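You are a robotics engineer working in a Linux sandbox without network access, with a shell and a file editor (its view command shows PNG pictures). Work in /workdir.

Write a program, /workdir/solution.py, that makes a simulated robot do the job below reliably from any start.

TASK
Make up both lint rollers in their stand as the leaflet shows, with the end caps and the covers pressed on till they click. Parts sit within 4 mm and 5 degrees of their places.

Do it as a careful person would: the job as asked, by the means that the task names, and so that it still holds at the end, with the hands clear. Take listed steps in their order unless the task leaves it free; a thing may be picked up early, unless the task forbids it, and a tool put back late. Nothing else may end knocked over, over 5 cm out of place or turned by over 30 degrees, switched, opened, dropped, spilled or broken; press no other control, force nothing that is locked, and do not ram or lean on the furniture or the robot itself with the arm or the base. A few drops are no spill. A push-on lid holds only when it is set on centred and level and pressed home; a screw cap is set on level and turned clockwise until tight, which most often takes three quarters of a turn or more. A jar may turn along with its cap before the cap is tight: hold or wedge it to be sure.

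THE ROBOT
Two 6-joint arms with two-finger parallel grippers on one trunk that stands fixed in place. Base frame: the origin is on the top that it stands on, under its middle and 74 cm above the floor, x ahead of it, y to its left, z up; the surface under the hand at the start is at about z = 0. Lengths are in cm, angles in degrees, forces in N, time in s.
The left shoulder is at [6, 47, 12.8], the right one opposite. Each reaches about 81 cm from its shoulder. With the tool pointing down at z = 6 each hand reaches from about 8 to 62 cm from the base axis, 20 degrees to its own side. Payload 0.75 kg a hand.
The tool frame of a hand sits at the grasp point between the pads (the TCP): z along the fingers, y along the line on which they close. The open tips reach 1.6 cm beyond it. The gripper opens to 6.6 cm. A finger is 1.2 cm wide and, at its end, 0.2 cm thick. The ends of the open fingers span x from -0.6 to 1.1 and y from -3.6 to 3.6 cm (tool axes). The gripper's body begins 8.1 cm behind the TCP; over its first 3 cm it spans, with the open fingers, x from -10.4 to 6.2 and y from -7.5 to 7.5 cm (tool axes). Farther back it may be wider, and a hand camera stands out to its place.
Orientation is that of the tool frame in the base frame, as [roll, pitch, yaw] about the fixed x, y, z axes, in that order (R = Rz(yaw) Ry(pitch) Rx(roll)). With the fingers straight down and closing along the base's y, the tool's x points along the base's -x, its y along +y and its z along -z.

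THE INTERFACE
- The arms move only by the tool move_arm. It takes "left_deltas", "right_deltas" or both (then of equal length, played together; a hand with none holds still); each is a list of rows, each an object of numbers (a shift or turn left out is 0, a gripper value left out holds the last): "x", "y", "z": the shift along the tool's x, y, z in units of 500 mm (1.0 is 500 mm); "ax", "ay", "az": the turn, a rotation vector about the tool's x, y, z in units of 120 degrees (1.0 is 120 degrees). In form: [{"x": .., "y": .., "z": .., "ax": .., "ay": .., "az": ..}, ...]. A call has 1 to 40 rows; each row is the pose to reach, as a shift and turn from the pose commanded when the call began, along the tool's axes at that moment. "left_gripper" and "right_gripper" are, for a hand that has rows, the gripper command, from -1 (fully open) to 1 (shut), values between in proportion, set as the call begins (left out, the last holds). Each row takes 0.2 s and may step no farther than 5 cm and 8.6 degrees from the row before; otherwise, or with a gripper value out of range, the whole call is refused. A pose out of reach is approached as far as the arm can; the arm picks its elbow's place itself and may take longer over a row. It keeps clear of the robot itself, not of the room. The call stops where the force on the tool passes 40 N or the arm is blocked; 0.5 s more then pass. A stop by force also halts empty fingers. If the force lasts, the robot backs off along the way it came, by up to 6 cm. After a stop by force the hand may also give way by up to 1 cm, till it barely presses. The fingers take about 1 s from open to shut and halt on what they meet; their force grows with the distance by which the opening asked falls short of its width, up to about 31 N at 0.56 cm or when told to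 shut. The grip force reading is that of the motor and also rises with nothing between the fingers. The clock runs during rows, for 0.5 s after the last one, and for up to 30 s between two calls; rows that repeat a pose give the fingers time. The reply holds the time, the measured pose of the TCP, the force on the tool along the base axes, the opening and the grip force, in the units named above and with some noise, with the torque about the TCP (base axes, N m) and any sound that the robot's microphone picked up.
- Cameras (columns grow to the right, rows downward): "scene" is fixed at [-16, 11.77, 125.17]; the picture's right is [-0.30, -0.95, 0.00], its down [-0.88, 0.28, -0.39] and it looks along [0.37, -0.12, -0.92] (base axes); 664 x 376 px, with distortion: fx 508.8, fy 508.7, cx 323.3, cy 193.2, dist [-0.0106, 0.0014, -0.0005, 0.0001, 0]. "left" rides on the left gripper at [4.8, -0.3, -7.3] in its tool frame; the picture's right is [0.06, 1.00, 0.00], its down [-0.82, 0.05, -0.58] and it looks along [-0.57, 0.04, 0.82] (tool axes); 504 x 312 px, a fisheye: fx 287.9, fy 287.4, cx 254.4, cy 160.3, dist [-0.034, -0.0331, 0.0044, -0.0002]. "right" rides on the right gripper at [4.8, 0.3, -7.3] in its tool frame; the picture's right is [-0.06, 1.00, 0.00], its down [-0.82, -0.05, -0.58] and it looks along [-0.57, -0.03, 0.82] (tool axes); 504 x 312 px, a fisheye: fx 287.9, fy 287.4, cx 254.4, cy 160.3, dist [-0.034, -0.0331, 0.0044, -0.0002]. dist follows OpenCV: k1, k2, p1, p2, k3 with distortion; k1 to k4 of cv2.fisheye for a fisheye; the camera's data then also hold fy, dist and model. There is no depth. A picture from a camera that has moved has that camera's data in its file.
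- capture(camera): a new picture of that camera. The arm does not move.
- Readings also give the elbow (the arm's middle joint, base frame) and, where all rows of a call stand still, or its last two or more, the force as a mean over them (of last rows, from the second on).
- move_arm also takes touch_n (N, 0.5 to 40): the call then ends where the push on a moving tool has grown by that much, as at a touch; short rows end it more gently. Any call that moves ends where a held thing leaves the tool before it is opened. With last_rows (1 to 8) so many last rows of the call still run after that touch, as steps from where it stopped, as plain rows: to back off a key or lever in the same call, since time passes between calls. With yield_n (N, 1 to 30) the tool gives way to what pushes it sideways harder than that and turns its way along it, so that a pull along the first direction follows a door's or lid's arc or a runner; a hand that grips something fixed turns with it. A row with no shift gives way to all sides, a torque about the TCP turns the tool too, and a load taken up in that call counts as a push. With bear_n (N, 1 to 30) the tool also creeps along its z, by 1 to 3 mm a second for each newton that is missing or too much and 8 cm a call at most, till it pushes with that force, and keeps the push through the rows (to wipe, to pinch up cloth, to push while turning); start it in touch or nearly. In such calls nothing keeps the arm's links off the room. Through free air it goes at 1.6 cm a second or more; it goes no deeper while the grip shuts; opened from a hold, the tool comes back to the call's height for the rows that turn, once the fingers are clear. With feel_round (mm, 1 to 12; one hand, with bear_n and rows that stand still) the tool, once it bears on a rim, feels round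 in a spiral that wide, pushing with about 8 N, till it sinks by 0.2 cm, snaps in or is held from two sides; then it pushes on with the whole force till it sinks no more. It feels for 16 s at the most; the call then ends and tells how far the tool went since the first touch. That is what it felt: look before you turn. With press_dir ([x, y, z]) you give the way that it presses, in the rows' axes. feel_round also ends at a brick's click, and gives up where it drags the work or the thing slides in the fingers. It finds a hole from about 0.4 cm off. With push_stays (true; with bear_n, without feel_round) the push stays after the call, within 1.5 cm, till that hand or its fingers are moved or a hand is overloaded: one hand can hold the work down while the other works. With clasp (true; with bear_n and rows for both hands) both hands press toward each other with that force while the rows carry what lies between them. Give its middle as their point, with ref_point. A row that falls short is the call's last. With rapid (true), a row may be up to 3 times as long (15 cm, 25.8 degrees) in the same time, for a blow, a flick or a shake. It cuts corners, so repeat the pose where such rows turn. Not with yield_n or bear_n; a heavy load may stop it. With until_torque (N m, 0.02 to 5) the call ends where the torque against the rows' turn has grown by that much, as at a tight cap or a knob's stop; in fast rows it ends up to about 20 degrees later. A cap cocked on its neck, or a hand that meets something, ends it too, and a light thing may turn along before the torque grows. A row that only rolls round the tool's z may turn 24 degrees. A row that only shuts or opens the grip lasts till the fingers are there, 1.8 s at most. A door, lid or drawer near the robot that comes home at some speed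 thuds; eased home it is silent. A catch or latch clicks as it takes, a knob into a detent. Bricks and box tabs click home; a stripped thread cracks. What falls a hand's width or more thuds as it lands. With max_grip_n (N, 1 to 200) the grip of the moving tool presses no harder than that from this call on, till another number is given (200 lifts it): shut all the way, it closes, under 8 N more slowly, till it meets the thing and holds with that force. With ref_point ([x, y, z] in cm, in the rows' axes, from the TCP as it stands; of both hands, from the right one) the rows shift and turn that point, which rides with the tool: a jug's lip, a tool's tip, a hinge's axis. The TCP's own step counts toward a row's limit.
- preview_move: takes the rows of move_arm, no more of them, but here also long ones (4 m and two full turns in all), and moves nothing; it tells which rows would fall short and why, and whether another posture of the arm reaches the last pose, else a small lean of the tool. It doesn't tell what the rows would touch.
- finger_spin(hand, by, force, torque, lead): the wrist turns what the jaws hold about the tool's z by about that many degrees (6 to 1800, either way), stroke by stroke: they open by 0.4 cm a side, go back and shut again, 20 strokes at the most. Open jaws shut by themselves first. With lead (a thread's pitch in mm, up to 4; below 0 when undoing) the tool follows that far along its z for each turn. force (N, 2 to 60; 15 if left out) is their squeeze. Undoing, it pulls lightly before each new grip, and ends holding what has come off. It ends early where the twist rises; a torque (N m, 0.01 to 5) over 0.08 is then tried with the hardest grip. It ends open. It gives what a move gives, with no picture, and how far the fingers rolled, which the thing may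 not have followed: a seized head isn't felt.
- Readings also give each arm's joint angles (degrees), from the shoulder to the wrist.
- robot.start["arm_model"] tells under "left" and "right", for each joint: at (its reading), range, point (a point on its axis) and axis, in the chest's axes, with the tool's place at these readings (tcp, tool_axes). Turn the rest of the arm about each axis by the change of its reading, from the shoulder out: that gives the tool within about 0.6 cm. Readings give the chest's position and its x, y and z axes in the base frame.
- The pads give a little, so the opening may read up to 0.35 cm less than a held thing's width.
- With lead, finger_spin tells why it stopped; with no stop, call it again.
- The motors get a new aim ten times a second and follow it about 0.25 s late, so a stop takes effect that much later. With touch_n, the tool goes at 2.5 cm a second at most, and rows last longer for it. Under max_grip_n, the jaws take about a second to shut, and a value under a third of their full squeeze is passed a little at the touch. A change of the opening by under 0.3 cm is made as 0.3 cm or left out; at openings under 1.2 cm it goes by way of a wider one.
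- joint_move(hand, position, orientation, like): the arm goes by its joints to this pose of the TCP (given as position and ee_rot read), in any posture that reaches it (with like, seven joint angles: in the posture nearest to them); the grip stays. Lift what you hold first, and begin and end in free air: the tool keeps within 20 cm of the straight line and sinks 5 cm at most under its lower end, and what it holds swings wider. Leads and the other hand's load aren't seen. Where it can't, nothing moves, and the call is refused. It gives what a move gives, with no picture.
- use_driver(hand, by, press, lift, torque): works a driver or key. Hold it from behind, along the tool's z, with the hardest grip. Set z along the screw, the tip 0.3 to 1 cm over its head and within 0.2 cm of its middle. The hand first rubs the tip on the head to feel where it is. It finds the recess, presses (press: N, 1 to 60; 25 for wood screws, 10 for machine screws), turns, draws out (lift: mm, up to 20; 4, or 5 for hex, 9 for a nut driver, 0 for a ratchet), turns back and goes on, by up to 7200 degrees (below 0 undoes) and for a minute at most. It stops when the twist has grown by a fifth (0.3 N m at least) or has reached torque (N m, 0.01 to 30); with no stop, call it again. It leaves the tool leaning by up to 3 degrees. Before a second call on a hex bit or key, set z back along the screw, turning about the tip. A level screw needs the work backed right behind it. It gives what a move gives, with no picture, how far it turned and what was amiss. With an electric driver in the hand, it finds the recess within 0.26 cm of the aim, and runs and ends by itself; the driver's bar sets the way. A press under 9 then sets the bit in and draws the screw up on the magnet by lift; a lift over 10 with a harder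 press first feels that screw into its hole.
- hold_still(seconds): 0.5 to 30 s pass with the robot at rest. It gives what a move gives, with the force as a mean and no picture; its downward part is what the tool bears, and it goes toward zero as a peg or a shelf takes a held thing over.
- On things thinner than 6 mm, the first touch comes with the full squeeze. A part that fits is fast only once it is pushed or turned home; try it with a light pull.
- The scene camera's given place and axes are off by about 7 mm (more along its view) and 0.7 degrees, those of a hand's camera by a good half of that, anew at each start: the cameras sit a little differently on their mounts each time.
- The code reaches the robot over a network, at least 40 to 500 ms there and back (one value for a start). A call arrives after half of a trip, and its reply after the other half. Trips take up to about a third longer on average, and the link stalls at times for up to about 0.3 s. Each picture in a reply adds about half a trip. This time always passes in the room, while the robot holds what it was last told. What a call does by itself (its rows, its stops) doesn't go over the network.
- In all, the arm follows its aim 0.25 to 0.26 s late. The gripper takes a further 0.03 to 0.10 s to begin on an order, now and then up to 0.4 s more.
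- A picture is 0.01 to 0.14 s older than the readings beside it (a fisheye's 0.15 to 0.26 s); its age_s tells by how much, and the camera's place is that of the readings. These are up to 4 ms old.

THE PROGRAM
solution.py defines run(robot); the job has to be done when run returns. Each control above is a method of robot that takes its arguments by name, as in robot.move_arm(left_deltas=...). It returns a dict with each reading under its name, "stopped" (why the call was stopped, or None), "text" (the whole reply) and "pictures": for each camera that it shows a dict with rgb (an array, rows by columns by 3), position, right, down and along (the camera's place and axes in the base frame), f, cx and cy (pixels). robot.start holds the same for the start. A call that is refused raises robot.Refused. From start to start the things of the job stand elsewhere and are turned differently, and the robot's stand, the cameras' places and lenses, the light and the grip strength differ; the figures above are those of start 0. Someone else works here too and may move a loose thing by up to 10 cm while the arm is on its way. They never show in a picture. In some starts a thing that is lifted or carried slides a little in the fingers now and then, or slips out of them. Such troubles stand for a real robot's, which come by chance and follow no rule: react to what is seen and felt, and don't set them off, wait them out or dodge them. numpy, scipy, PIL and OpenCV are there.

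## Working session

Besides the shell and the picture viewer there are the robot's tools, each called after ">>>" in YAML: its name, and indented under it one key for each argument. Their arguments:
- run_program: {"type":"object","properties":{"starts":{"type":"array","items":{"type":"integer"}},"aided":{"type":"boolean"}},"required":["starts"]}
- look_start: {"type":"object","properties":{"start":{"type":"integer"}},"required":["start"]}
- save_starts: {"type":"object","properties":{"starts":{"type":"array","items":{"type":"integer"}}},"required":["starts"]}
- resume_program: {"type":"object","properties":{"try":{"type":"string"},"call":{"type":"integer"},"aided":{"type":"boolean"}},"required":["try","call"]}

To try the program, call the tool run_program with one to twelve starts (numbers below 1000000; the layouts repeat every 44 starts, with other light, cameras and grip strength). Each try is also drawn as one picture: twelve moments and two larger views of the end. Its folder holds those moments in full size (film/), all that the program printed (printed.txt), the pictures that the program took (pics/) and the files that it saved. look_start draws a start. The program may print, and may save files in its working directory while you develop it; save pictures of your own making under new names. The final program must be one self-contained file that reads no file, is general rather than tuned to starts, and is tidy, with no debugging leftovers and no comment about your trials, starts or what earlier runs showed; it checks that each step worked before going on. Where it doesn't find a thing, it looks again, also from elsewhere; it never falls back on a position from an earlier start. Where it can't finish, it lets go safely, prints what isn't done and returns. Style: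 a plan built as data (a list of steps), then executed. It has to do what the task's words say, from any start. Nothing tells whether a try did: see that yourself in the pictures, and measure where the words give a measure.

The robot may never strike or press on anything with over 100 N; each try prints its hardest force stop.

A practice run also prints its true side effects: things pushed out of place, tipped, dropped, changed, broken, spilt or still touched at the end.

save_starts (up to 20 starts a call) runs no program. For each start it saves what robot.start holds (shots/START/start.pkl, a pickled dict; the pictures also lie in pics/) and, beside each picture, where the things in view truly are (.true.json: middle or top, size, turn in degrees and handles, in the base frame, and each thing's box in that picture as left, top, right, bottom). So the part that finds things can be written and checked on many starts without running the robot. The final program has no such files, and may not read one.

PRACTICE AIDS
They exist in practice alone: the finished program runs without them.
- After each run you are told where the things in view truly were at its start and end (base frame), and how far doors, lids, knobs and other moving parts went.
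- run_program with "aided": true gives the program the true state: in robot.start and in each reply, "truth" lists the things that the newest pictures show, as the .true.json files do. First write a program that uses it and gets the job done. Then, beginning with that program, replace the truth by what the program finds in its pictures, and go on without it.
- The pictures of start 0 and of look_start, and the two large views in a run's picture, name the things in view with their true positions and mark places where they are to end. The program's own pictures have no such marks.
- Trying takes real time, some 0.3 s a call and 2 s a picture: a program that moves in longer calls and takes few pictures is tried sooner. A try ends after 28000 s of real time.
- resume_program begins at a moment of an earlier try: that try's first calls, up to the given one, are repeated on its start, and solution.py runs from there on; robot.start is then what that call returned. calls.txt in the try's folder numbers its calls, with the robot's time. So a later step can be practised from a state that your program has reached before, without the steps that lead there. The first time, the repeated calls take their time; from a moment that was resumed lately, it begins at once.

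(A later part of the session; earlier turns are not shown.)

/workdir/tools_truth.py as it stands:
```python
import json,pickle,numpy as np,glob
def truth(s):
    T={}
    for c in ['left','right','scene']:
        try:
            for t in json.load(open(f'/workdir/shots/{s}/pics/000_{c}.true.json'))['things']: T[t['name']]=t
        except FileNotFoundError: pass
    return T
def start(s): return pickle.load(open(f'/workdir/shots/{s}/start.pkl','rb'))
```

View /workdir/my/m0.png

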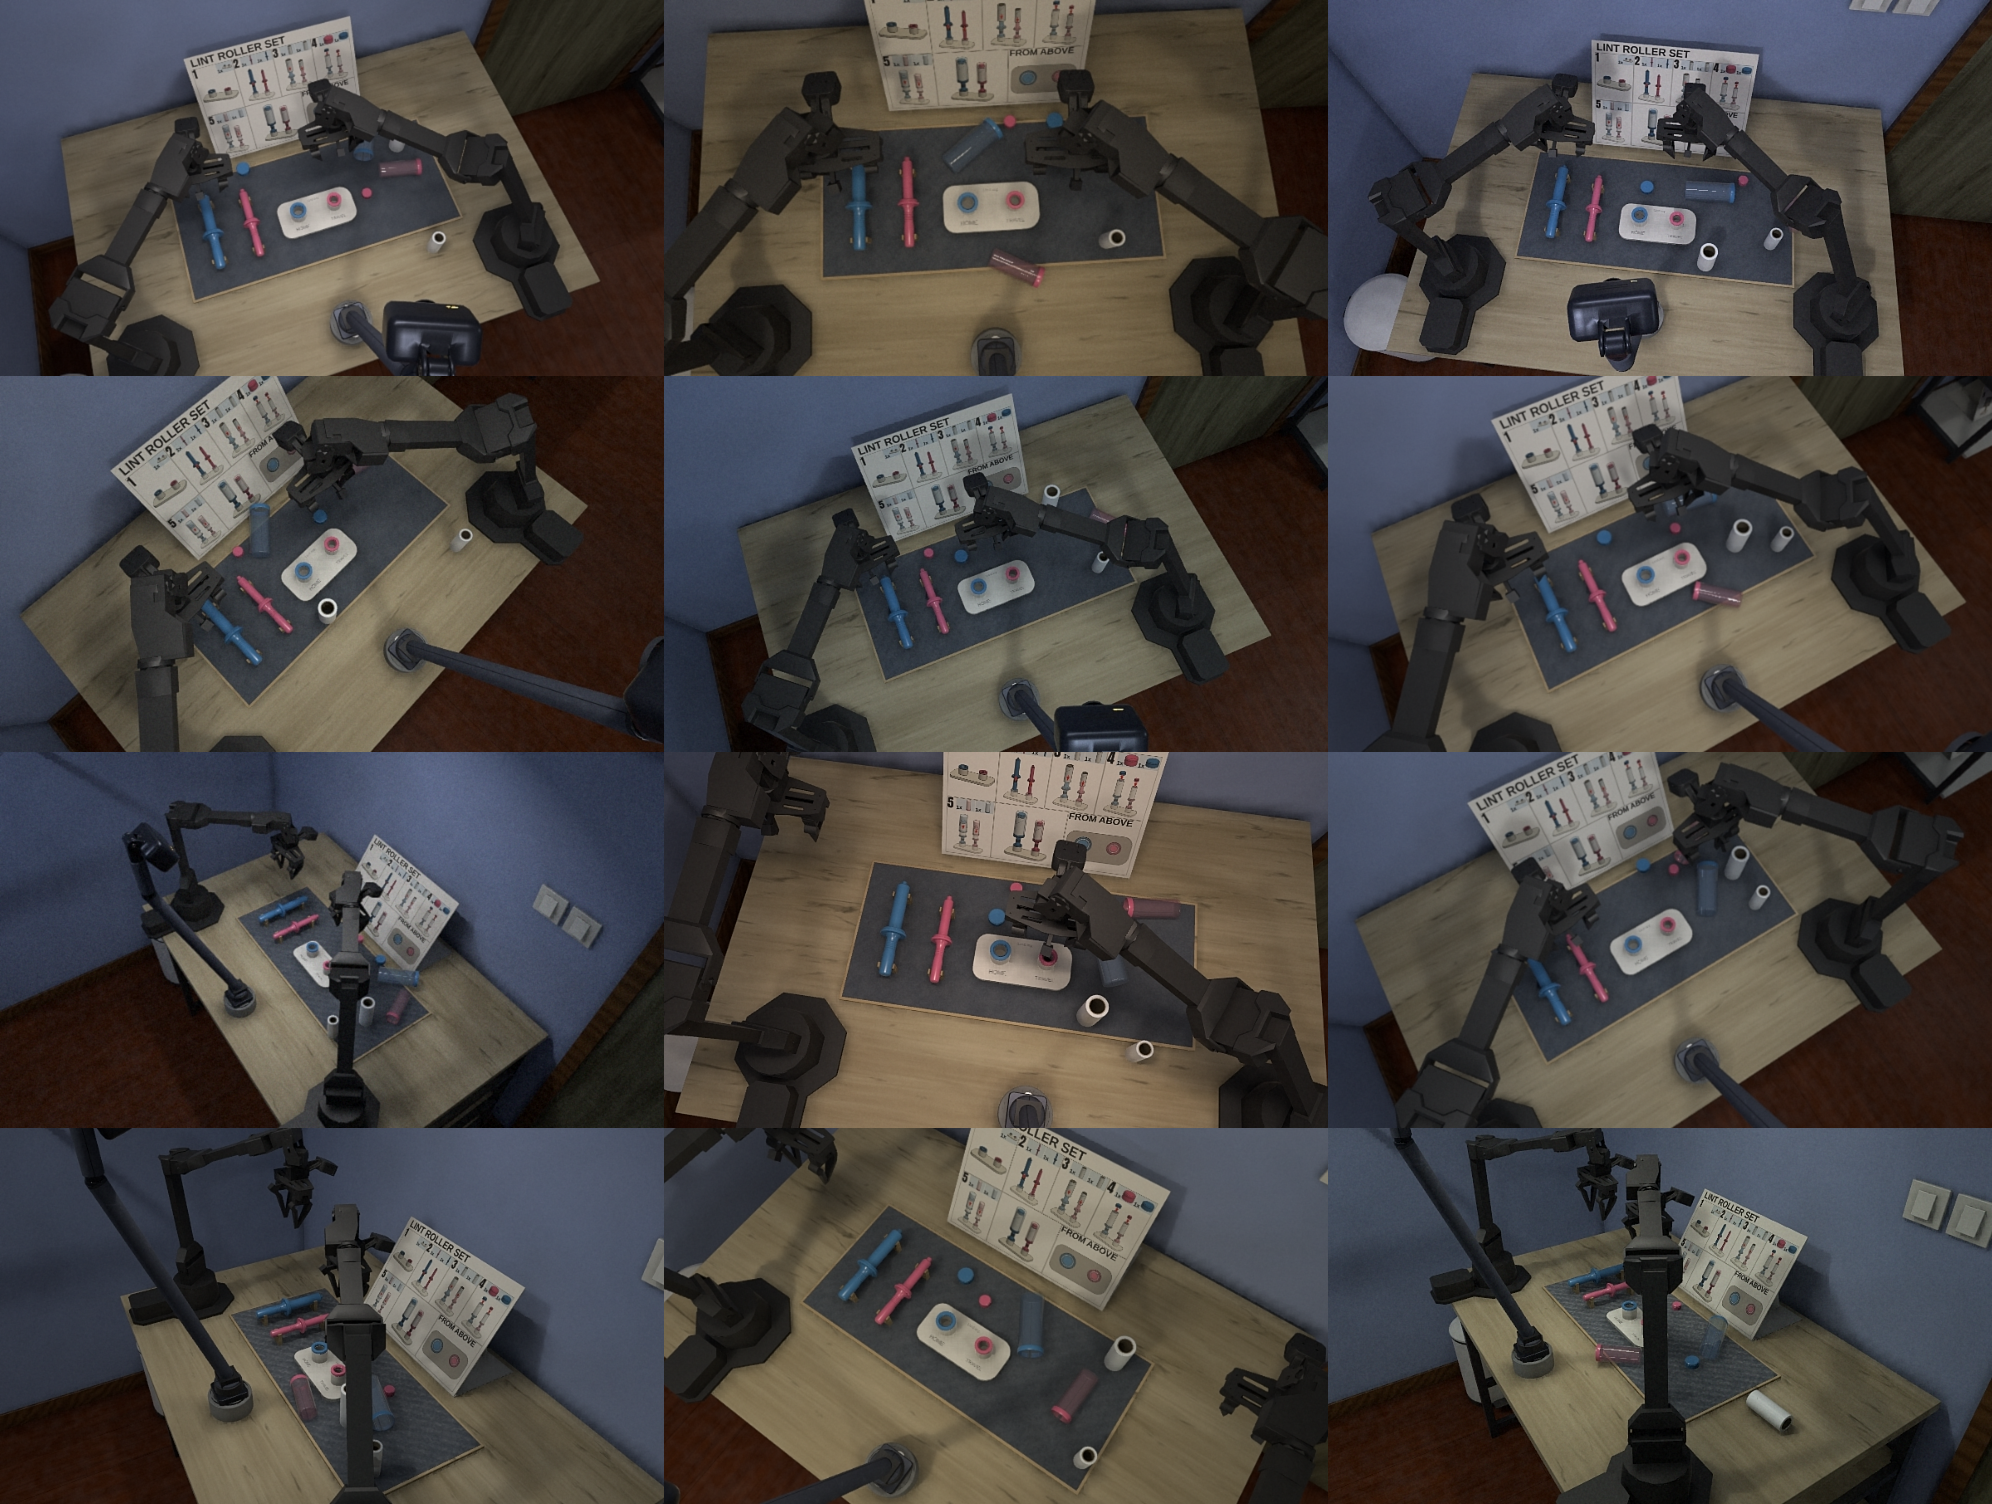

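>>> save_starts:
  starts: [40,41,42,43,44,45,46,55]

```text
shots/40: start.pkl, pics/000_scene.true.json, pics/000_right.true.json, pics/000_left.true.json
shots/41: start.pkl, pics/000_scene.true.json, pics/000_right.true.json, pics/000_left.true.json
shots/42: start.pkl, pics/000_scene.true.json, pics/000_right.true.json, pics/000_left.true.json
shots/43: start.pkl, pics/000_scene.true.json, pics/000_right.true.json, pics/000_left.true.json
shots/44: start.pkl, pics/000_scene.true.json, pics/000_right.true.json, pics/000_left.true.json
shots/45: start.pkl, pics/000_scene.true.json, pics/000_right.true.json, pics/000_left.true.json
shots/46: start.pkl, pics/000_scene.true.json, pics/000_right.true.json, pics/000_left.true.json
shots/55: start.pkl, pics/000_scene.true.json, pics/000_right.true.json, pics/000_left.true.json
```

```bash
cd /workdir; python3 -c "
from tools_truth import *
for s in list(range(47))+[55]:
    T=truth(s)
    def f(n):
        if n not in T: return '%-26s'%'?'
        t=T[n]; return '%5.1f %5.1f %3.1f %4d %2d |'%(*t['centre'],t['yaw'],t['tilt'])
    print('%2d'%s, f('lint roller stand')[:12],'|',f('large sticky roll'),f('small sticky roll'),f('large end cap')[:15],'|',f('small end cap')[:15],'|',f('large roller cover'),f('small roller cover'), f('large roller handle'),f('lint roller leaflet')[:12])
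"
python3 -c "
import cv2,numpy as np
a=cv2.imread('shots/7/pics/000_scene.png')[0:140,260:520]
b=cv2.imread('shots/2/pics/000_scene.png')[30:170,230:490]
cv2.imwrite('my/l.png',cv2.resize(np.vstack([a,b]),None,fx=5,fy=5,interpolation=cv2.INTER_CUBIC))
"
```

```text
 0  29.5  -1.0  |  41.8 -28.0 5.8  -64  0 |  11.7 -26.4 4.0  137  0 |  47.6  14.2 1.6 |  30.5 -15.1 1.6 |  46.2 -20.2 3.4 -165 90 |  34.1 -25.6 2.9  168 90 |  32.3  25.9 4.2  -90 90 |  62.0  -1.0 
 1  29.5  -1.0  |  39.6 -30.4 5.8   50  0 |  21.0 -24.6 4.8  -80  0 |  47.6 -16.0 1.6 |  48.0  -6.2 1.6 |  42.4   2.4 3.4  -57 90 |  16.7  -5.1 2.9 -135 90 |  32.3  26.0 4.2  -90 90 |  62.0  -1.0 
 2  24.5  -1.0  |  15.4 -14.2 5.8   16  0 |  22.4 -30.6 4.8 -158  0 |  34.8   3.0 1.6 |  39.7 -22.9 1.6 |  34.5 -13.7 3.4  -96 90 |  31.6 -36.0 2.9  133 90 |  27.3  25.9 4.2  -90 90 |  57.0  -1.0 
 3  29.5  -1.0  |  19.0   6.9 5.8  103  0 |   8.4 -29.3 4.0  -29  0 |  38.4 -10.0 1.6 |  46.4  11.4 1.6 |  45.8   4.0 3.4  -45 90 |  42.1 -24.8 2.9  151 90 |  32.3  26.0 4.2  -90 90 |  62.0  -1.0 
 4  29.5  -6.0  |  45.8 -28.6 5.8  165  0 |  24.4 -33.7 4.8  165  0 |  41.1  -0.3 1.6 |  45.3   7.6 1.6 |  44.2 -18.8 3.4 -110 90 |  34.8 -41.8 2.9 -142 90 |  32.3  21.0 4.2  -90 90 |  62.3  -4.5 
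 5  29.5  -1.0  |  28.6 -20.2 5.8 -108  0 |  23.5 -29.5 4.8   14  0 |  44.6   8.1 1.6 |  38.9  -8.8 1.6 |  43.8 -15.2 3.4  176 90 |  18.8  -9.3 2.9  101 90 |  32.3  25.9 4.2  -90 90 |  62.2  -1.0 
 6  29.5  -1.0  |  29.2 -27.5 5.8 -179  0 |  17.9 -25.6 4.8  157  0 |  48.0 -11.3 1.6 |  47.9   0.3 1.6 |  47.1 -21.1 3.4  -45 90 |  40.2 -30.0 2.9 -165 90 |  32.3  26.0 4.2  -90 90 |  62.0  -1.0 
 7  29.5   4.0  |  20.3 -10.2 5.8 -117  0 |  14.3 -20.0 4.0   88  0 |  38.5  10.6 1.6 |  45.6   7.4 1.6 |  33.3 -13.0 3.4   21 90 |  44.8 -21.5 2.9  156 90 |  32.3  31.0 4.2  -90 90 |  62.0   4.0 
 8  29.5  -6.0  |  34.9 -33.8 5.8  120  0 |  24.6 -33.8 4.8 -134  0 |  48.2 -14.6 1.6 |  43.1 -20.8 1.6 |  33.5 -24.6 3.4 -119 90 |  47.1 -28.3 2.9 -173 90 |  32.3  20.9 4.2  -90 90 |  62.0  -6.0 
 9  24.5  -1.0  |  21.4 -17.5 5.8  104  0 |  18.6 -31.5 4.8   97  0 |  41.9  19.4 1.6 |  34.3 -14.2 1.6 |  28.5 -17.1 3.4 -113 90 |  14.9  -7.8 2.9  158 90 |  27.3  25.9 4.2  -90 90 |  57.0  -1.0 
10  29.5   4.0  |  43.9 -24.6 5.8 -162  0 |  22.5 -29.3 4.8   65  0 |  42.5  12.7 1.6 |  39.8   5.6 1.6 |  40.2  -6.1 3.4 -152 90 |  32.5 -21.6 2.9  176 90 |  32.3  30.9 4.2  -90 90 | ?           
11  29.5  -1.0  |  36.6 -45.0 2.0    3 90 |  18.7 -26.9 4.8 -116  0 |  32.8 -21.9 1.6 |  44.5   1.4 1.6 |  42.1 -18.5 3.4   50 90 |  18.4 -10.8 2.9  170 90 |  32.3  25.9 4.2  -90 90 |  62.0  -1.0 
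12  29.5  -1.0  |  27.1 -17.4 5.8 -105  0 |  27.4 -36.0 4.8  125  0 |  48.9   1.0 1.5 |  45.6  13.9 1.6 |  41.0  -7.8 3.4   43 90 |  16.9 -16.3 2.9  135 90 |  32.3  26.0 4.2  -90 90 |  62.1   0.3 
13  29.5   9.0  |  29.7 -18.1 5.8 -168  0 |  17.7 -20.4 4.8   83  0 |  39.5   6.7 1.6 |  45.7  21.4 1.6 |  42.4  -4.3 3.4   72 90 |  40.4 -26.1 2.9  -80 90 |  32.3  35.9 4.2  -90 90 |  62.0   9.0 
14  29.5  -1.0  |  17.4 -22.0 5.8   58  0 |  17.7 -32.7 4.8   28  0 |  48.4   2.1 1.6 |  34.0 -20.7 1.6 |  43.1 -14.6 3.4   24 90 |  42.8 -35.1 2.9  162 90 |  32.3  26.0 4.2  -90 90 |  62.0  -1.0 
15  24.5  -1.0  |  22.2 -16.6 5.8  -26  0 |   5.9 -20.9 1.6   87 90 |  37.7 -10.4 1.6 |  42.6  17.1 1.6 |  45.3 -17.7 2.6    0 90 |  36.3 -33.3 2.9 -126 90 |  27.3  25.9 4.2  -90 90 |  57.0  -1.0 
16  29.5  -1.0  |  36.3 -34.8 5.8   18  0 |  25.7 -28.8 4.8  -55  0 |  45.0  15.1 1.6 |  44.4 -22.1 1.6 |  45.8 -13.8 3.4   39 90 |  26.2 -19.3 2.9  147 90 |  32.3  26.0 4.2  -90 90 |  62.0  -1.0 
17  24.5  -1.0  |  13.3 -16.6 5.8   63  0 |  19.0 -30.5 4.8  139  0 |  34.3   9.9 1.6 |  42.2   8.9 1.6 |  36.1 -21.3 3.4 -170 90 |  25.6 -28.0 2.9 -142 90 |  27.3  25.9 4.2  -90 90 |  57.0  -1.0 
18 ?            |  17.0 -10.2 5.8 -160  0 |  19.1 -26.6 4.8 -113  0 |  46.9  21.2 1.6 |  49.1  15.0 1.4 |  41.1   8.1 3.4 -153 90 |  42.2 -24.2 2.9  163 90 |  32.3  30.9 4.2  -90 90 |  62.1   9.3 
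19  29.5  -1.0  |  29.8 -22.1 5.8  -50  0 |  23.6 -33.9 4.8  179  0 |  44.6  12.3 1.6 |  38.9 -11.3 1.6 |  42.2   1.6 3.4 -132 90 |  47.2 -29.6 2.9 -141 90 |  32.3  26.0 4.2  -90 90 |  62.0  -1.0 
20  29.5  -1.0  |  18.4 -15.3 5.8 -164  0 |  19.1 -30.1 4.8  -57  0 |  40.6   6.4 1.6 |  45.5  -9.9 1.6 |  35.1 -20.1 3.4 -135 90 |  46.8 -26.3 2.9  138 90 |  32.3  26.0 4.2  -90 90 |  62.0  -1.0 
21  29.5  -1.0  |  27.1 -24.2 5.8   67  0 |  19.8 -26.9 4.8  144  0 |  47.5 -22.8 1.6 |  39.5 -17.8 1.6 |  47.4 -11.8 3.4   95 90 |  34.9 -30.3 2.9  175 90 |  32.3  26.0 4.2  -90 90 |  62.0  -1.0 
22  29.5  -6.0  |   9.5 -20.4 2.1  -91 90 |  21.6 -39.2 4.8  -85  0 |  45.4   8.7 1.6 |  40.8   1.9 1.6 |  46.6 -15.9 3.4 -161 90 |  31.1 -39.1 2.9 -112 90 |  32.3  21.0 4.2  -90 90 |  62.0  -6.0 
23  29.5  -1.0  |  31.0 -34.1 5.8 -110  0 |  17.1 -32.8 4.8   66  0 |  46.3  19.4 1.6 |  40.3   2.8 1.6 |  36.3 -20.9 3.4  -26 90 |  43.2 -33.7 2.9 -165 90 |  32.3  26.0 4.2  -90 90 |  62.0  -1.0 
24  29.5   9.0  |  19.7  -0.5 5.8   40  0 |  28.2 -20.4 4.8  148  0 |  47.5  -1.4 1.6 |  43.9 -12.7 1.6 |  44.7  19.0 3.4   88 90 |  26.4 -11.4 2.9  149 90 |  32.3  36.0 4.2  -90 90 |  62.0   6.8 
25  29.5  -6.0  |  18.3 -14.4 5.8  -48  0 |  18.4 -29.6 4.8 -177  0 |  47.5   3.1 1.6 |  45.3 -21.6 1.6 |  40.4   3.4 3.4  145 90 |  42.9 -38.9 2.9  153 90 |  32.3  21.0 4.2  -90 90 |  62.0  -6.0 
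26  29.5  -1.0  |  18.2 -24.4 5.8 -180  0 |  25.9 -32.6 4.8   66  0 |  46.9  18.9 1.6 |  40.4   1.8 1.6 |  39.2 -22.2 3.4 -150 90 |  37.6 -35.3 2.9 -145 90 |  32.3  25.9 4.2  -90 90 |  62.0  -1.0 
27  29.5  -1.0  |  32.3 -34.2 5.8   60  0 |  26.4 -24.7 4.8 -108  0 |  39.6   9.5 1.6 |  37.5   0.6 1.6 |  40.8 -14.8 3.4  -31 90 |  18.4 -14.7 2.9 -171 90 |  32.3  26.0 4.2  -90 90 |  62.0  -1.0 
28  29.5  -1.0  |  29.0 -27.1 5.8  -40  0 |  17.2 -30.8 4.8   27  0 |  46.4 -13.6 1.6 |  44.2  -8.3 1.6 |  42.7   7.0 3.4   69 90 |  45.8 -23.8 2.9 -148 90 |  32.3  26.0 4.2  -90 90 |  62.1  -2.1 
29  29.5  -1.0  |  29.8 -20.7 5.8  -68  0 |  19.3 -27.5 4.8   74  0 |  48.1  -2.4 1.6 |  40.9  -3.0 1.6 |  40.2 -14.0 3.4   94 90 |  40.3 -27.1 2.9 -155 90 |  32.3  25.9 4.2  -90 90 |  62.0  -1.0 
30  29.5  -1.0  |  16.9  -6.6 5.8  117  0 |  20.7 -31.5 4.8  176  0 |  46.6  -7.6 1.6 |  46.5  18.5 1.6 |  41.0 -17.6 3.4 -118 90 |  40.5 -34.1 2.9  176 90 |  32.3  26.0 4.2  -90 90 |  62.0  -1.0 
31  29.5  -1.0  |  18.5   7.5 5.8  169  0 |  22.8 -31.1 4.8 -107  0 |  47.5   1.6 1.6 |  39.4  -2.6 1.6 |  41.3   6.0 3.4 -103 90 |  17.6 -15.7 2.9 -135 90 |  32.3  26.0 4.2  -90 90 |  62.0  -1.0 
32  29.5  -1.0  |  27.9 -22.4 5.8  -65  0 |  16.8 -25.9 4.8  116  0 |  41.4   0.2 1.6 |  44.7  -8.5 1.6 |  41.1 -17.1 3.4 -165 90 |  29.7 -15.4 2.9 -175 90 |  32.3  26.0 4.2  -90 90 |  62.0  -1.0 
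33  29.5  -1.0  |  17.8  -8.0 5.8   91  0 |  22.9 -30.8 4.8   92  0 |  38.0   9.2 1.6 |  46.3 -10.8 1.6 |  34.1 -21.4 3.4  125 90 |  34.8 -33.8 2.9  147 90 |  32.3  26.0 4.2  -90 90 |  62.0  -1.0 
34  29.5  -1.0  |  17.8  -4.5 5.8  165  0 |  27.8 -36.7 4.8  -14  0 |  46.1  16.3 1.6 |  45.8 -10.0 1.6 |  39.1 -13.5 3.4  -79 90 |  16.6 -24.5 2.9  167 90 |  32.3  26.0 4.2  -90 90 |  61.9  -1.2 
35  29.5  -1.0  |  29.1 -28.8 5.8    3  0 |  20.5 -30.2 4.8  -80  0 |  38.7 -11.1 1.6 |  49.3  -5.4 1.3 |  40.7 -18.4 3.4  -81 90 |  37.9 -34.9 2.9  154 90 |  32.3  26.0 4.2  -90 90 |  62.0  -1.0 
36  29.5  -1.0  |  30.6 -30.7 5.8 -110  0 |  23.8 -31.9 4.8 -138  0 |  46.0   7.0 1.6 |  48.2 -15.9 1.6 |  43.6  -3.3 3.4    4 90 |  46.5 -26.0 2.9  156 90 |  32.3  26.0 4.2  -90 90 |  62.0  -1.0 
37  29.5  -1.0  |  32.4 -27.8 5.8    5  0 |  21.6 -28.1 4.8 -166  0 |  45.3  11.5 1.6 |  46.1 -20.7 1.6 |  44.3  -2.3 3.4 -135 90 |  30.2 -36.9 2.9  -96 90 |  32.3  25.9 4.2  -90 90 |  62.0  -1.0 
38  29.5  -1.0  |  22.8 -15.2 5.8   87  0 |  21.1 -33.2 4.8  108  0 |  45.3  16.4 1.6 |  39.9   3.9 1.6 |  38.6  -7.9 3.4   90 90 |  25.5 -24.1 2.9 -173 90 |  32.3  25.9 4.2  -90 90 |  62.0  -1.0 
39  29.5  -1.0  |  38.7 -35.9 5.8   67  0 |  11.4 -28.4 1.5   89 90 |  39.3 -10.9 1.6 |  39.9  -3.0 1.6 |  41.7 -17.3 3.4  138 90 |  31.7 -30.7 2.9   88 90 |  32.3  26.0 4.2  -90 90 |  62.0  -1.0 
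40  29.5  -1.0  |  18.2  -7.0 5.8 -103  0 |  17.0 -24.9 4.8  -57  0 |  31.8 -16.1 1.6 |  49.4 -11.4 1.3 |  42.8 -15.3 3.4  -16 90 |  44.5 -24.4 2.9   61 90 |  32.3  25.9 4.2  -90 90 |  62.0  -1.0 
41  29.5  -1.0  |  33.0 -27.0 5.8   29  0 |  23.3 -28.8 4.8   85  0 |  45.4  17.7 1.6 |  48.4  -1.5 1.6 |  40.9  -5.8 3.4 -152 90 |  47.7 -25.3 2.9  169 90 |  32.3  26.0 4.2  -90 90 |  62.0  -1.0 
42  29.5  -6.0  |  18.9 -20.4 5.8 -144  0 |  17.6 -38.3 4.8  142  0 |  43.4 -20.0 1.6 |  46.8   3.6 1.6 |  40.3  -8.8 3.4   62 90 |  45.6 -33.2 2.9  146 90 |  32.3  21.0 4.2  -90 90 |  62.0  -4.9 
43  29.5  -1.0  |  37.2 -35.3 5.8 -119  0 |  20.5 -25.4 4.8  149  0 |  48.0  10.8 1.6 |  49.2  -5.2 1.3 |  41.7  -4.7 3.4  -47 90 |  23.4 -18.8 2.9 -166 90 |  32.3  25.9 4.2  -90 90 |  62.0  -1.0 
44  29.5  -1.0  |  41.8 -28.0 5.8  -64  0 |  11.7 -26.4 4.0  137  0 |  47.6  14.2 1.6 |  30.5 -15.1 1.6 |  46.2 -20.2 3.4 -165 90 |  34.1 -25.6 2.9  168 90 |  32.3  25.9 4.2  -90 90 |  62.0  -1.0 
45  29.5  -1.0  |  39.6 -30.4 5.8   50  0 |  21.0 -24.6 4.8  -80  0 |  47.6 -16.0 1.6 |  48.0  -6.2 1.6 |  42.4   2.4 3.4  -57 90 |  16.7  -5.1 2.9 -135 90 |  32.3  26.0 4.2  -90 90 |  62.0  -1.0 
46  24.5  -1.0  |  15.4 -14.2 5.8   16  0 |  22.4 -30.6 4.8 -158  0 |  34.8   3.0 1.6 |  39.7 -22.9 1.6 |  34.5 -13.7 3.4  -96 90 |  31.6 -36.0 2.9  133 90 |  27.3  25.9 4.2  -90 90 |  57.0  -1.0 
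55  29.5  -1.0  |  36.6 -45.0 2.0    3 90 |  18.7 -26.9 4.8 -116  0 |  32.8 -21.9 1.6 |  44.5   1.4 1.6 |  42.1 -18.5 3.4   50 90 |  18.4 -10.8 2.9  170 90 |  32.3  25.9 4.2  -90 90 |  62.0  -1.0 
```

View /workdir/my/l.png

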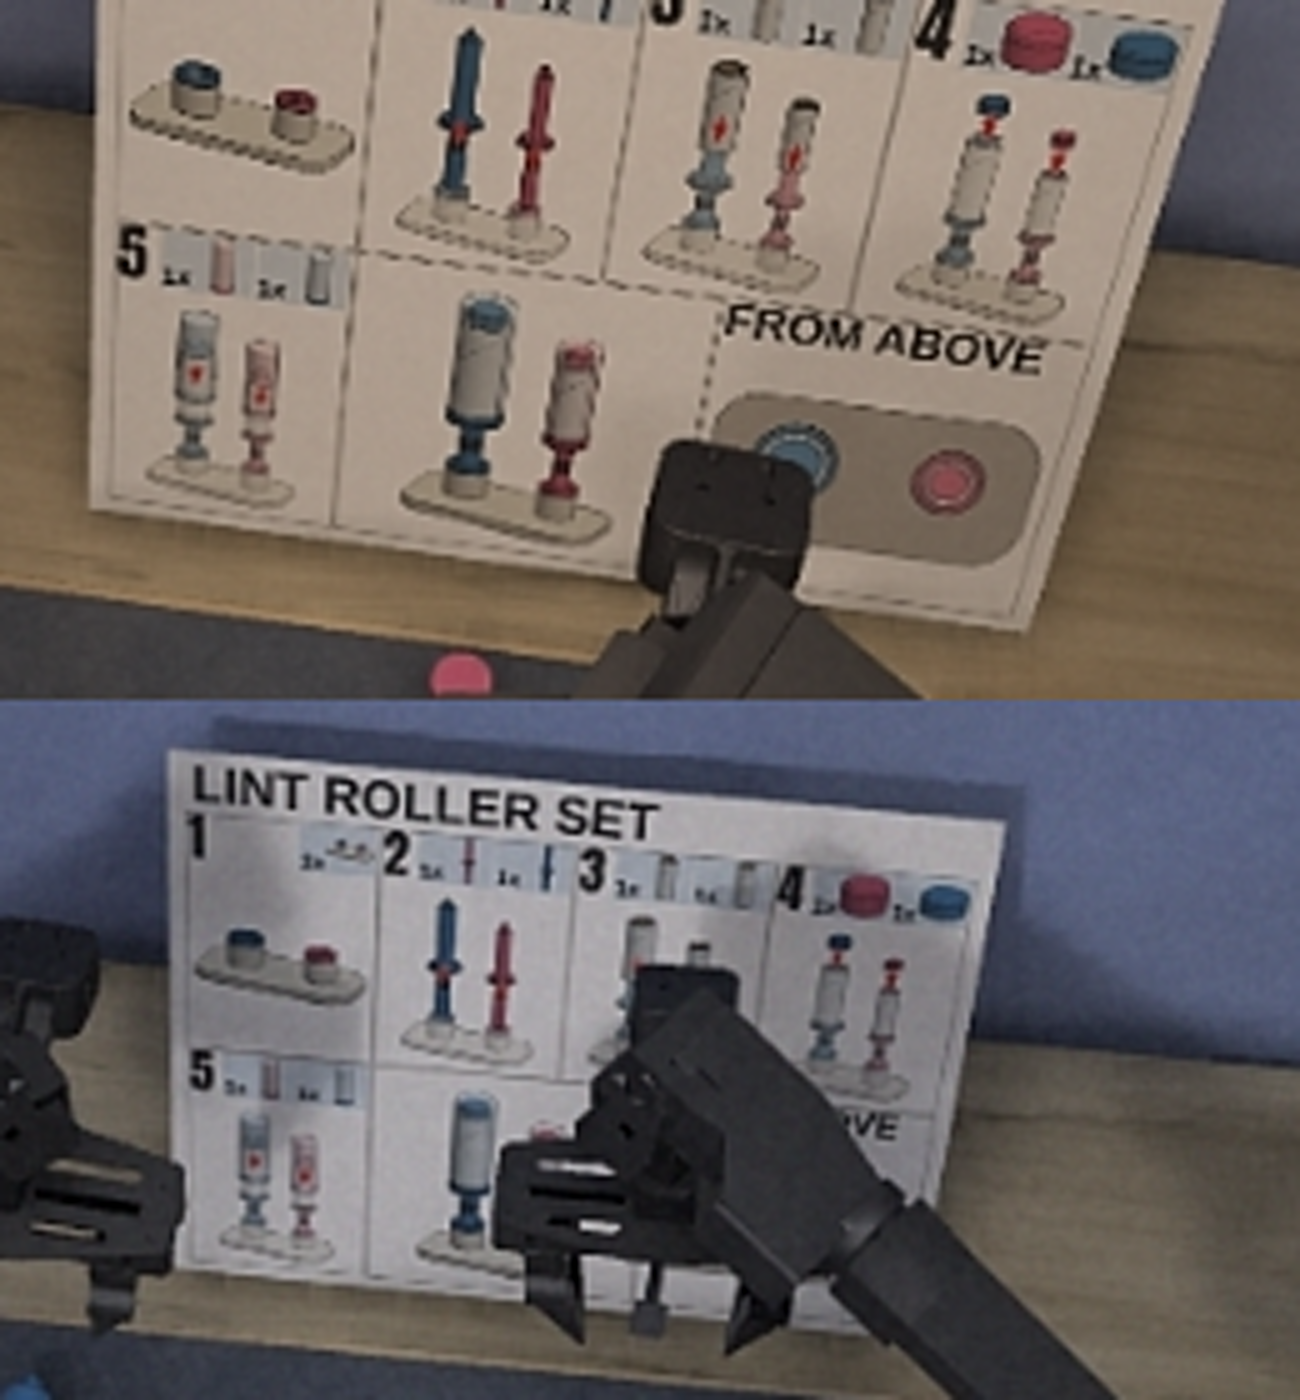

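```bash
cd /workdir; cat > solution.py <<'E'
import numpy as np, pickle, time, os, sys
from scipy.spatial.transform import Rotation as Ro
def run(robot):
    print(os.getcwd(), sys.version, [a for a in dir(robot) if not a.startswith('_')])
    log=[]
    def show(tag,r):
        print('==',tag, [k for k in r.keys()], list(r.get('pictures',{}).keys())); print(r['text']); log.append((tag,r))
    show('rows',robot.move_arm(left_deltas=[{'z':0.04},{'z':0.08}]))
    show('cap',robot.capture(camera='left'))
    show('hold',robot.hold_still(seconds=1))
    show('prev',robot.preview_move(left_deltas=[{'z':0.04,'ay':0.75}]))
    show('jm',robot.joint_move(hand='left',position=[28,24,14],orientation=[180,0,180]))
    show('cap',robot.capture(camera='left'))
    show('jm',robot.joint_move(hand='left',position=[36,20,10],orientation=[180,0,180]))
    show('cap',robot.capture(camera='left'))
    show('jm',robot.joint_move(hand='right',position=[29,-1,12],orientation=[180,0,180]))
    show('cap',robot.capture(camera='right'))
    show('jm',robot.joint_move(hand='right',position=[29,-14,14],orientation=[180,0,180]))
    show('cap',robot.capture(camera='right'))
    show('jm',robot.joint_move(hand='right',position=[38,-22,16],orientation=[180,0,180]))
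    show('cap',robot.capture(camera='right'))
    show('cap',robot.capture(camera='scene'))
    pickle.dump(log,open('log.pkl','wb'))
E
```

```text
(no output)
```

>>> run_program:
  starts: [0]
  aided: true

```text
start 0: the program ran to its end; ended at 12 s after 15 calls; force stops 0; side effects: none; picture: runs/004_start0/film.png
truly, at the start (base frame, cm): large roller handle middle [32.3, 25.9, 4.2], turned -90.0 degrees; large sticky roll middle [41.8, -28.0, 5.8], turned -64.0 degrees; small roller handle middle [31.3, 15.9, 4.2], turned -90.0 degrees; small sticky roll middle [11.7, -26.4, 4.0], turned 137.0 degrees; large end cap middle [47.6, 14.2, 1.6], turned -178.0 degrees; large roller cover middle [46.2, -20.2, 3.4], turned -165.0 degrees; small end cap middle [30.5, -15.1, 1.6], turned 9.0 degrees; small roller cover middle [34.1, -25.6, 2.9], turned 168.0 degrees; lint roller stand middle [29.5, -1.0, 3.3], turned -90.0 degrees; lint roller board middle [32.5, -1.0, 2.2], turned -90.0 degrees; lint roller leaflet middle [62.0, -1.0, 13.3], turned -90.0 degrees
truly, at the end (base frame, cm): large roller handle middle [32.3, 25.9, 4.2], turned -90.0 degrees; large sticky roll middle [41.8, -28.0, 5.8], turned -64.0 degrees; small roller handle middle [31.3, 15.9, 4.2], turned -90.0 degrees; small sticky roll middle [11.7, -26.4, 4.0], turned 137.0 degrees; large end cap middle [47.6, 14.2, 1.6], turned -178.0 degrees; large roller cover middle [46.2, -20.2, 3.4], turned -165.0 degrees; small end cap middle [30.5, -15.1, 1.6], turned 9.0 degrees; small roller cover middle [34.1, -25.6, 2.9], turned 168.0 degrees; lint roller board middle [32.5, -1.0, 2.2], turned -90.0 degrees; lint roller stand middle [29.5, -1.0, 3.3],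 turned -90.0 degrees; lint roller leaflet middle [62.0, -1.0, 13.3], turned -90.0 degrees
ow: [15.79, -27.58, 34.39]
chest position: [-0.01, 0.01, 12.8]
chest axes: [[1.0, 0.0, 0.0], [0.0, 1.0, 0.0], [0.0, 0.0, 1.0]]
== cap ['stopped', 'text', 'taken', 'truth', 'pictures'] ['right']
taken
== jm ['stopped', 'text', 't', 'left_position', 'left_ee_rot', 'left_ft_force', 'left_wrist_torque', 'left_width', 'left_grasp_force', 'left_joint angles', 'left_elbow', 'right_position', 'right_ee_rot', 'right_ft_force', 'right_wrist_torque', 'right_width', 'right_grasp_force', 'right_joint angles', 'right_elbow', 'chest position', 'chest axes', 'truth', 'pictures'] []
t: 9.5
left_position: [35.61, 20.24, 9.51]
left_ee_rot: [179.4, -0.7, -179.8]
left_ft_force: [-4.8, 5.4, 0.8]
left_wrist_torque: [0.13, 0.2, 0.03]
left_width: 6.61
left_grasp_force: 0.1
left_joint angles: [42.1, 12.8, 0.0, 99.2, 0.0, 69.0, 42.2]
left_elbow: [15.3, 38.61, 40.71]
right_position: [28.92, -13.84, 12.58]
right_ee_rot: [-178.0, -1.2, -180.0]
right_ft_force: [5.4, 9.6, 0.9]
right_wrist_torque: [-0.15, 0.15, -0.05]
right_width: 6.61
right_grasp_force: 0.1
right_joint angles: [55.4, 12.5, 0.0, 93.6, -0.1, 76.3, 55.4]
right_elbow: [12.99, -36.9, 40.81]
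chest position: [-0.01, 0.01, 12.8]
chest axes: [[1.0, 0.0, 0.0], [0.0, 1.0, 0.0], [0.0, 0.0, 1.0]]
== cap ['stopped', 'text', 'taken', 'truth', 'pictures'] ['right']
taken
== jm ['stopped', 'text', 't', 'left_position', 'left_ee_rot', 'left_ft_force', 'left_wrist_torque', 'left_width', 'left_grasp_force', 'left_joint angles', 'left_elbow', 'right_position', 'right_ee_rot', 'right_ft_force', 'right_wrist_torque', 'right_width', 'right_grasp_force', 'right_joint angles', 'right_elbow', 'chest position', 'chest axes', 'truth', 'pictures'] []
t: 11.1
left_position: [35.65, 20.2, 9.52]
left_ee_rot: [179.4, -0.7, -179.8]
left_ft_force: [-6.3, 3.7, 0.3]
left_wrist_torque: [0.05, 0.05, 0.04]
left_width: 6.61
left_grasp_force: 0.1
left_joint angles: [42.1, 12.9, 0.0, 99.2, 0.0, 68.9, 42.2]
left_elbow: [15.3, 38.61, 40.71]
right_position: [37.7, -21.95, 14.22]
right_ee_rot: [-178.3, -1.9, -180.0]
right_ft_force: [-0.4, 0.4, -4.8]
right_wrist_torque: [0.17, -0.14, -0.01]
right_width: 6.61
right_grasp_force: 0.1
right_joint angles: [38.4, 12.0, 0.0, 91.0, -0.1, 79.6, 38.3]
right_elbow: [15.52, -39.49, 40.89]
chest position: [-0.01, 0.01, 12.8]
chest axes: [[1.0, 0.0, 0.0], [0.0, 1.0, 0.0], [0.0, 0.0, 1.0]]
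== cap ['stopped', 'text', 'taken', 'truth', 'pictures'] ['right']
taken
== cap ['stopped', 'text', 'taken', 'truth', 'pictures'] ['scene']
taken
```

```bash
cd /workdir; ls -R runs/004_start0 | head -60; cat runs/004_start0/calls.txt; grep -v -e '^right_' -e '^chest' runs/004_start0/printed.txt | head -70
```

```text
runs/004_start0:
calls.txt
film
film.png
log.pkl
pics
printed.txt
solution.py

runs/004_start0/film:
00_0s.png
01_0s.png
02_6s.png
03_6s.png
04_6s.png
05_11s.png
06_11s.png
07_12s.png
08_12s.png
09_12s.png
10_12s.png
11_12s.png

runs/004_start0/pics:
000_left.json
000_left.png
000_right.json
000_right.png
000_scene.json
000_scene.png
002_left.json
002_left.png
006_left.json
006_left.png
009_left.json
009_left.png
011_right.json
011_right.png
013_right.json
013_right.png
015_right.json
015_right.png
017_scene.json
017_scene.png
1 1.0 s move_arm
2 1.2 s capture
3 3.0 s hold_still
4 3.3 s preview_move
5 4.6 s joint_move
6 4.8 s capture
7 6.1 s joint_move
8 6.3 s capture
9 7.7 s joint_move
10 7.9 s capture
11 9.5 s joint_move
12 9.7 s capture
13 11.1 s joint_move
14 11.3 s capture
15 11.6 s capture
/workdir/runs/004_start0 3.13.15 (main, Aug  5 2026, 12:25:43) [GCC 15.3.0] ['Refused', 'start']
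== rows ['stopped', 'text', 't', 'left_position', 'left_ee_rot', 'left_ft_force', 'left_wrist_torque', 'left_width', 'left_grasp_force', 'left_joint angles', 'left_elbow', 'right_position', 'right_ee_rot', 'right_ft_force', 'right_wrist_torque', 'right_width', 'right_grasp_force', 'right_joint angles', 'right_elbow', "left joints allow a turn about the tool's z of", 'chest position', 'chest axes', 'truth', 'pictures'] []
t: 1.0
left_position: [34.58, 23.54, 18.92]
left_ee_rot: [179.8, -0.3, 179.9]
left_ft_force: [2.6, -2.7, 4.5]
left_wrist_torque: [0.19, 0.16, 0.03]
left_width: 6.61
left_grasp_force: 0.1
left_joint angles: [39.4, 2.6, 0.0, 94.4, 0.1, 83.4, 39.2]
left_elbow: [11.59, 42.39, 42.51]
left joints allow a turn about the tool's z of: [210.0, -130.0]
== cap ['stopped', 'text', 'taken', 'truth', 'pictures'] ['left']
taken
== hold ['stopped', 'text', 't', 'left_position', 'left_ee_rot', 'left_ft_force', 'left_mean force', 'left_wrist_torque', 'left_width', 'left_grasp_force', 'left_joint angles', 'left_elbow', 'right_position', 'right_ee_rot', 'right_ft_force', 'right_mean force', 'right_wrist_torque', 'right_width', 'right_grasp_force', 'right_joint angles', 'right_elbow', 'chest position', 'chest axes', 'truth', 'pictures'] []
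t: 3.0
left_position: [34.55, 23.54, 18.81]
left_ee_rot: [179.9, -0.2, 179.9]
left_ft_force: [2.5, -2.5, 3.0]
left_mean force: [2.27, -2.27, 3.83]
left_wrist_torque: [0.18, 0.2, 0.01]
left_width: 6.61
left_grasp_force: 0.0
left_joint angles: [39.4, 2.6, 0.0, 94.6, 0.1, 83.2, 39.2]
left_elbow: [11.59, 42.39, 42.51]
== prev ['stopped', 'text', 'left hand would fall short', 'truth', 'pictures'] []
left hand would fall short: row 1 (row 1: joint 5 at its end (1 is at the shoulder); short by 0.7 cm and 37.0 degrees; no clear posture reaches the last pose from here; it does with the tool turned by [0.0, 0.0, 30.0] degrees about the base axes)
== jm ['stopped', 'text', 't', 'left_position', 'left_ee_rot', 'left_ft_force', 'left_wrist_torque', 'left_width', 'left_grasp_force', 'left_joint angles', 'left_elbow', 'right_position', 'right_ee_rot', 'right_ft_force', 'right_wrist_torque', 'right_width', 'right_grasp_force', 'right_joint angles', 'right_elbow', 'chest position', 'chest axes', 'truth', 'pictures'] []
t: 4.6
left_position: [28.09, 24.04, 13.14]
left_ee_rot: [178.9, -1.1, -179.8]
left_ft_force: [7.6, -6.0, 1.2]
left_wrist_torque: [0.16, 0.2, 0.0]
left_width: 6.61
left_grasp_force: 0.1
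left_joint angles: [46.1, -3.5, 0.0, 112.9, 0.1, 72.2, 46.3]
left_elbow: [8.91, 44.02, 43.08]
== cap ['stopped', 'text', 'taken', 'truth', 'pictures'] ['left']
taken
== jm ['stopped', 'text', 't', 'left_position', 'left_ee_rot', 'left_ft_force', 'left_wrist_torque', 'left_width', 'left_grasp_force', 'left_joint angles', 'left_elbow', 'right_position', 'right_ee_rot', 'right_ft_force', 'right_wrist_torque', 'right_width', 'right_grasp_force', 'right_joint angles', 'right_elbow', 'chest position', 'chest axes', 'truth', 'pictures'] []
t: 6.1
left_position: [35.47, 20.31, 9.56]
left_ee_rot: [179.3, -0.8, -179.9]
left_ft_force: [-6.7, 5.9, 0.1]
left_wrist_torque: [0.2, 0.23, 0.03]
left_width: 6.61
left_grasp_force: 0.1
left_joint angles: [42.1, 12.6, 0.0, 99.4, 0.1, 69.1, 42.2]
left_elbow: [15.2, 38.7, 40.81]
== cap ['stopped', 'text', 'taken', 'truth', 'pictures'] ['left']
taken
== jm ['stopped', 'text', 't', 'left_position', 'left_ee_rot', 'left_ft_force', 'left_wrist_torque', 'left_width', 'left_grasp_force', 'left_joint angles', 'left_elbow', 'right_position', 'right_ee_rot', 'right_ft_force', 'right_wrist_torque', 'right_width', 'right_grasp_force', 'right_joint angles', 'right_elbow', 'chest position', 'chest axes', 'truth', 'pictures'] []
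t: 7.7
left_position: [35.56, 20.26, 9.49]
left_ee_rot: [179.3, -0.8, -179.9]
left_ft_force: [-6.3, 4.7, 0.9]
left_wrist_torque: [0.18, 0.26, 0.02]
left_width: 6.61
left_grasp_force: 0.0
left_joint angles: [42.1, 12.8, 0.0, 99.3, 0.1, 69.0, 42.2]
left_elbow: [15.2, 38.6, 40.72]
== cap ['stopped', 'text', 'taken', 'truth', 'pictures'] ['right']
taken
== jm ['stopped', 'text', 't', 'left_position', 'left_ee_rot', 'left_ft_force', 'left_wrist_torque', 'left_width', 'left_grasp_force', 'left_joint angles', 'left_elbow', 'right_position', 'right_ee_rot', 'right_ft_force', 'right_wrist_torque', 'right_width', 'right_grasp_force', 'right_joint angles', 'right_elbow', 'chest position', 'chest axes', 'truth', 'pictures'] []
t: 9.5
left_position: [35.61, 20.24, 9.51]
left_ee_rot: [179.4, -0.7, -179.8]
left_ft_force: [-4.8, 5.4, 0.8]
left_wrist_torque: [0.13, 0.2, 0.03]
left_width: 6.61
```

View /workdir/runs/004_start0/film.png

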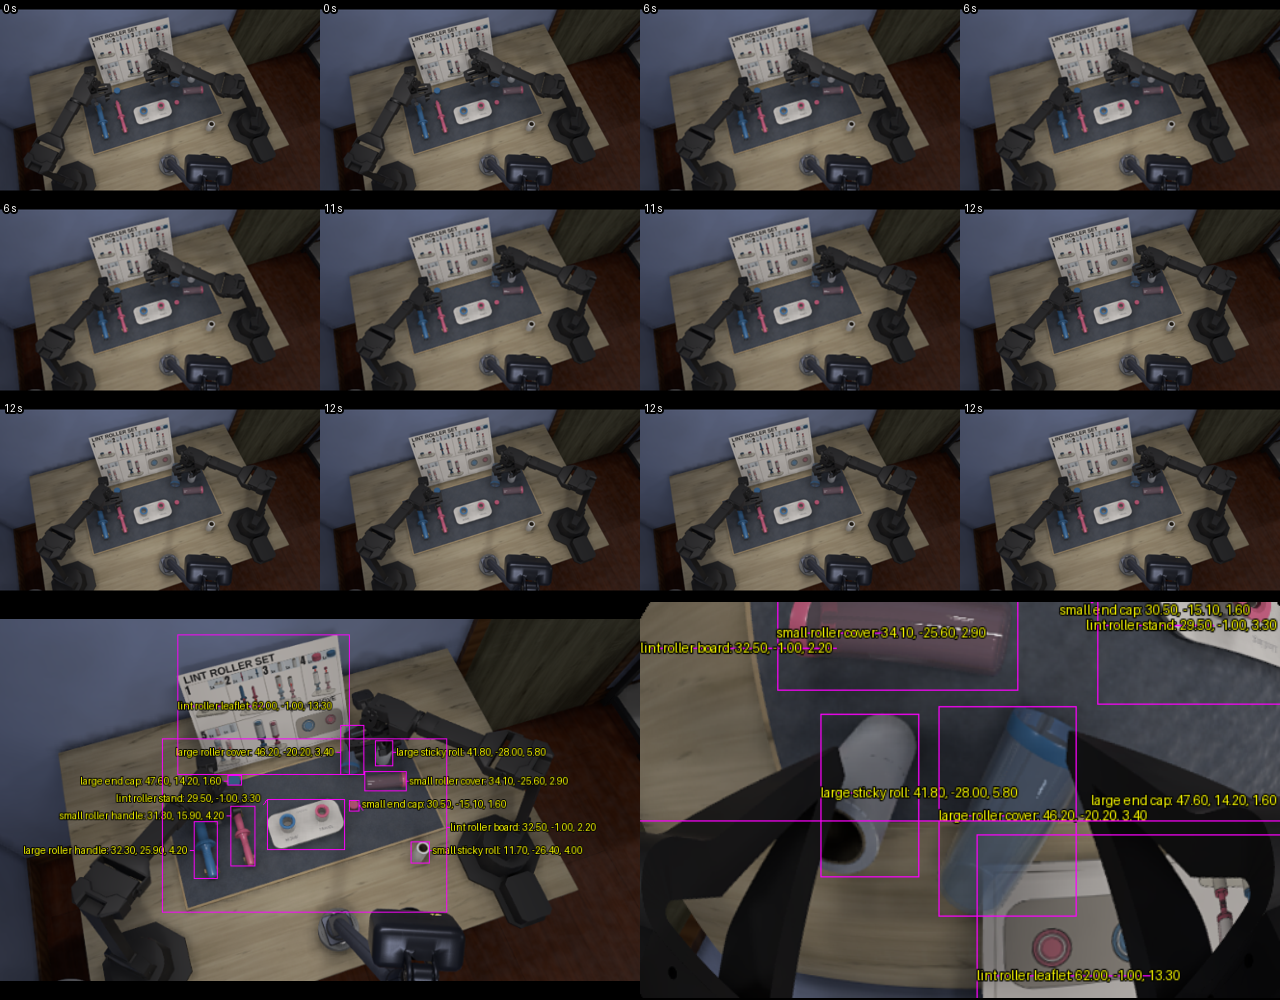

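```bash
cd /workdir; cat > mont.py <<'E'
import sys,cv2,numpy as np,glob
def mont(files,out,cols=2,scale=2,gain=1.5):
    ims=[]
    for f in files:
        a=cv2.imread(f) if isinstance(f,str) else f
        a=cv2.resize(a,None,fx=scale,fy=scale,interpolation=cv2.INTER_CUBIC)
        a=np.clip(a.astype(float)*gain,0,255).astype(np.uint8)
        if isinstance(f,str): cv2.putText(a,f.split('/')[-1],(5,18),0,0.6,(0,255,255),1)
        ims.append(a)
    H=max(a.shape[0] for a in ims); W=max(a.shape[1] for a in ims)
    ims=[np.pad(a,((0,H-a.shape[0]),(0,W-a.shape[1]),(0,0))) for a in ims]
    while len(ims)%cols: ims.append(np.zeros_like(ims[0]))
    cv2.imwrite(out,np.vstack([np.hstack(ims[i:i+cols]) for i in range(0,len(ims),cols)]))
if __name__=='__main__':
    mont(sys.argv[4:],sys.argv[1],int(sys.argv[2]),float(sys.argv[3]))
E
python3 mont.py my/a.png 2 2 runs/004_start0/pics/{006_left,009_left,011_right,013_right}.png
```

```text
(no output)
```

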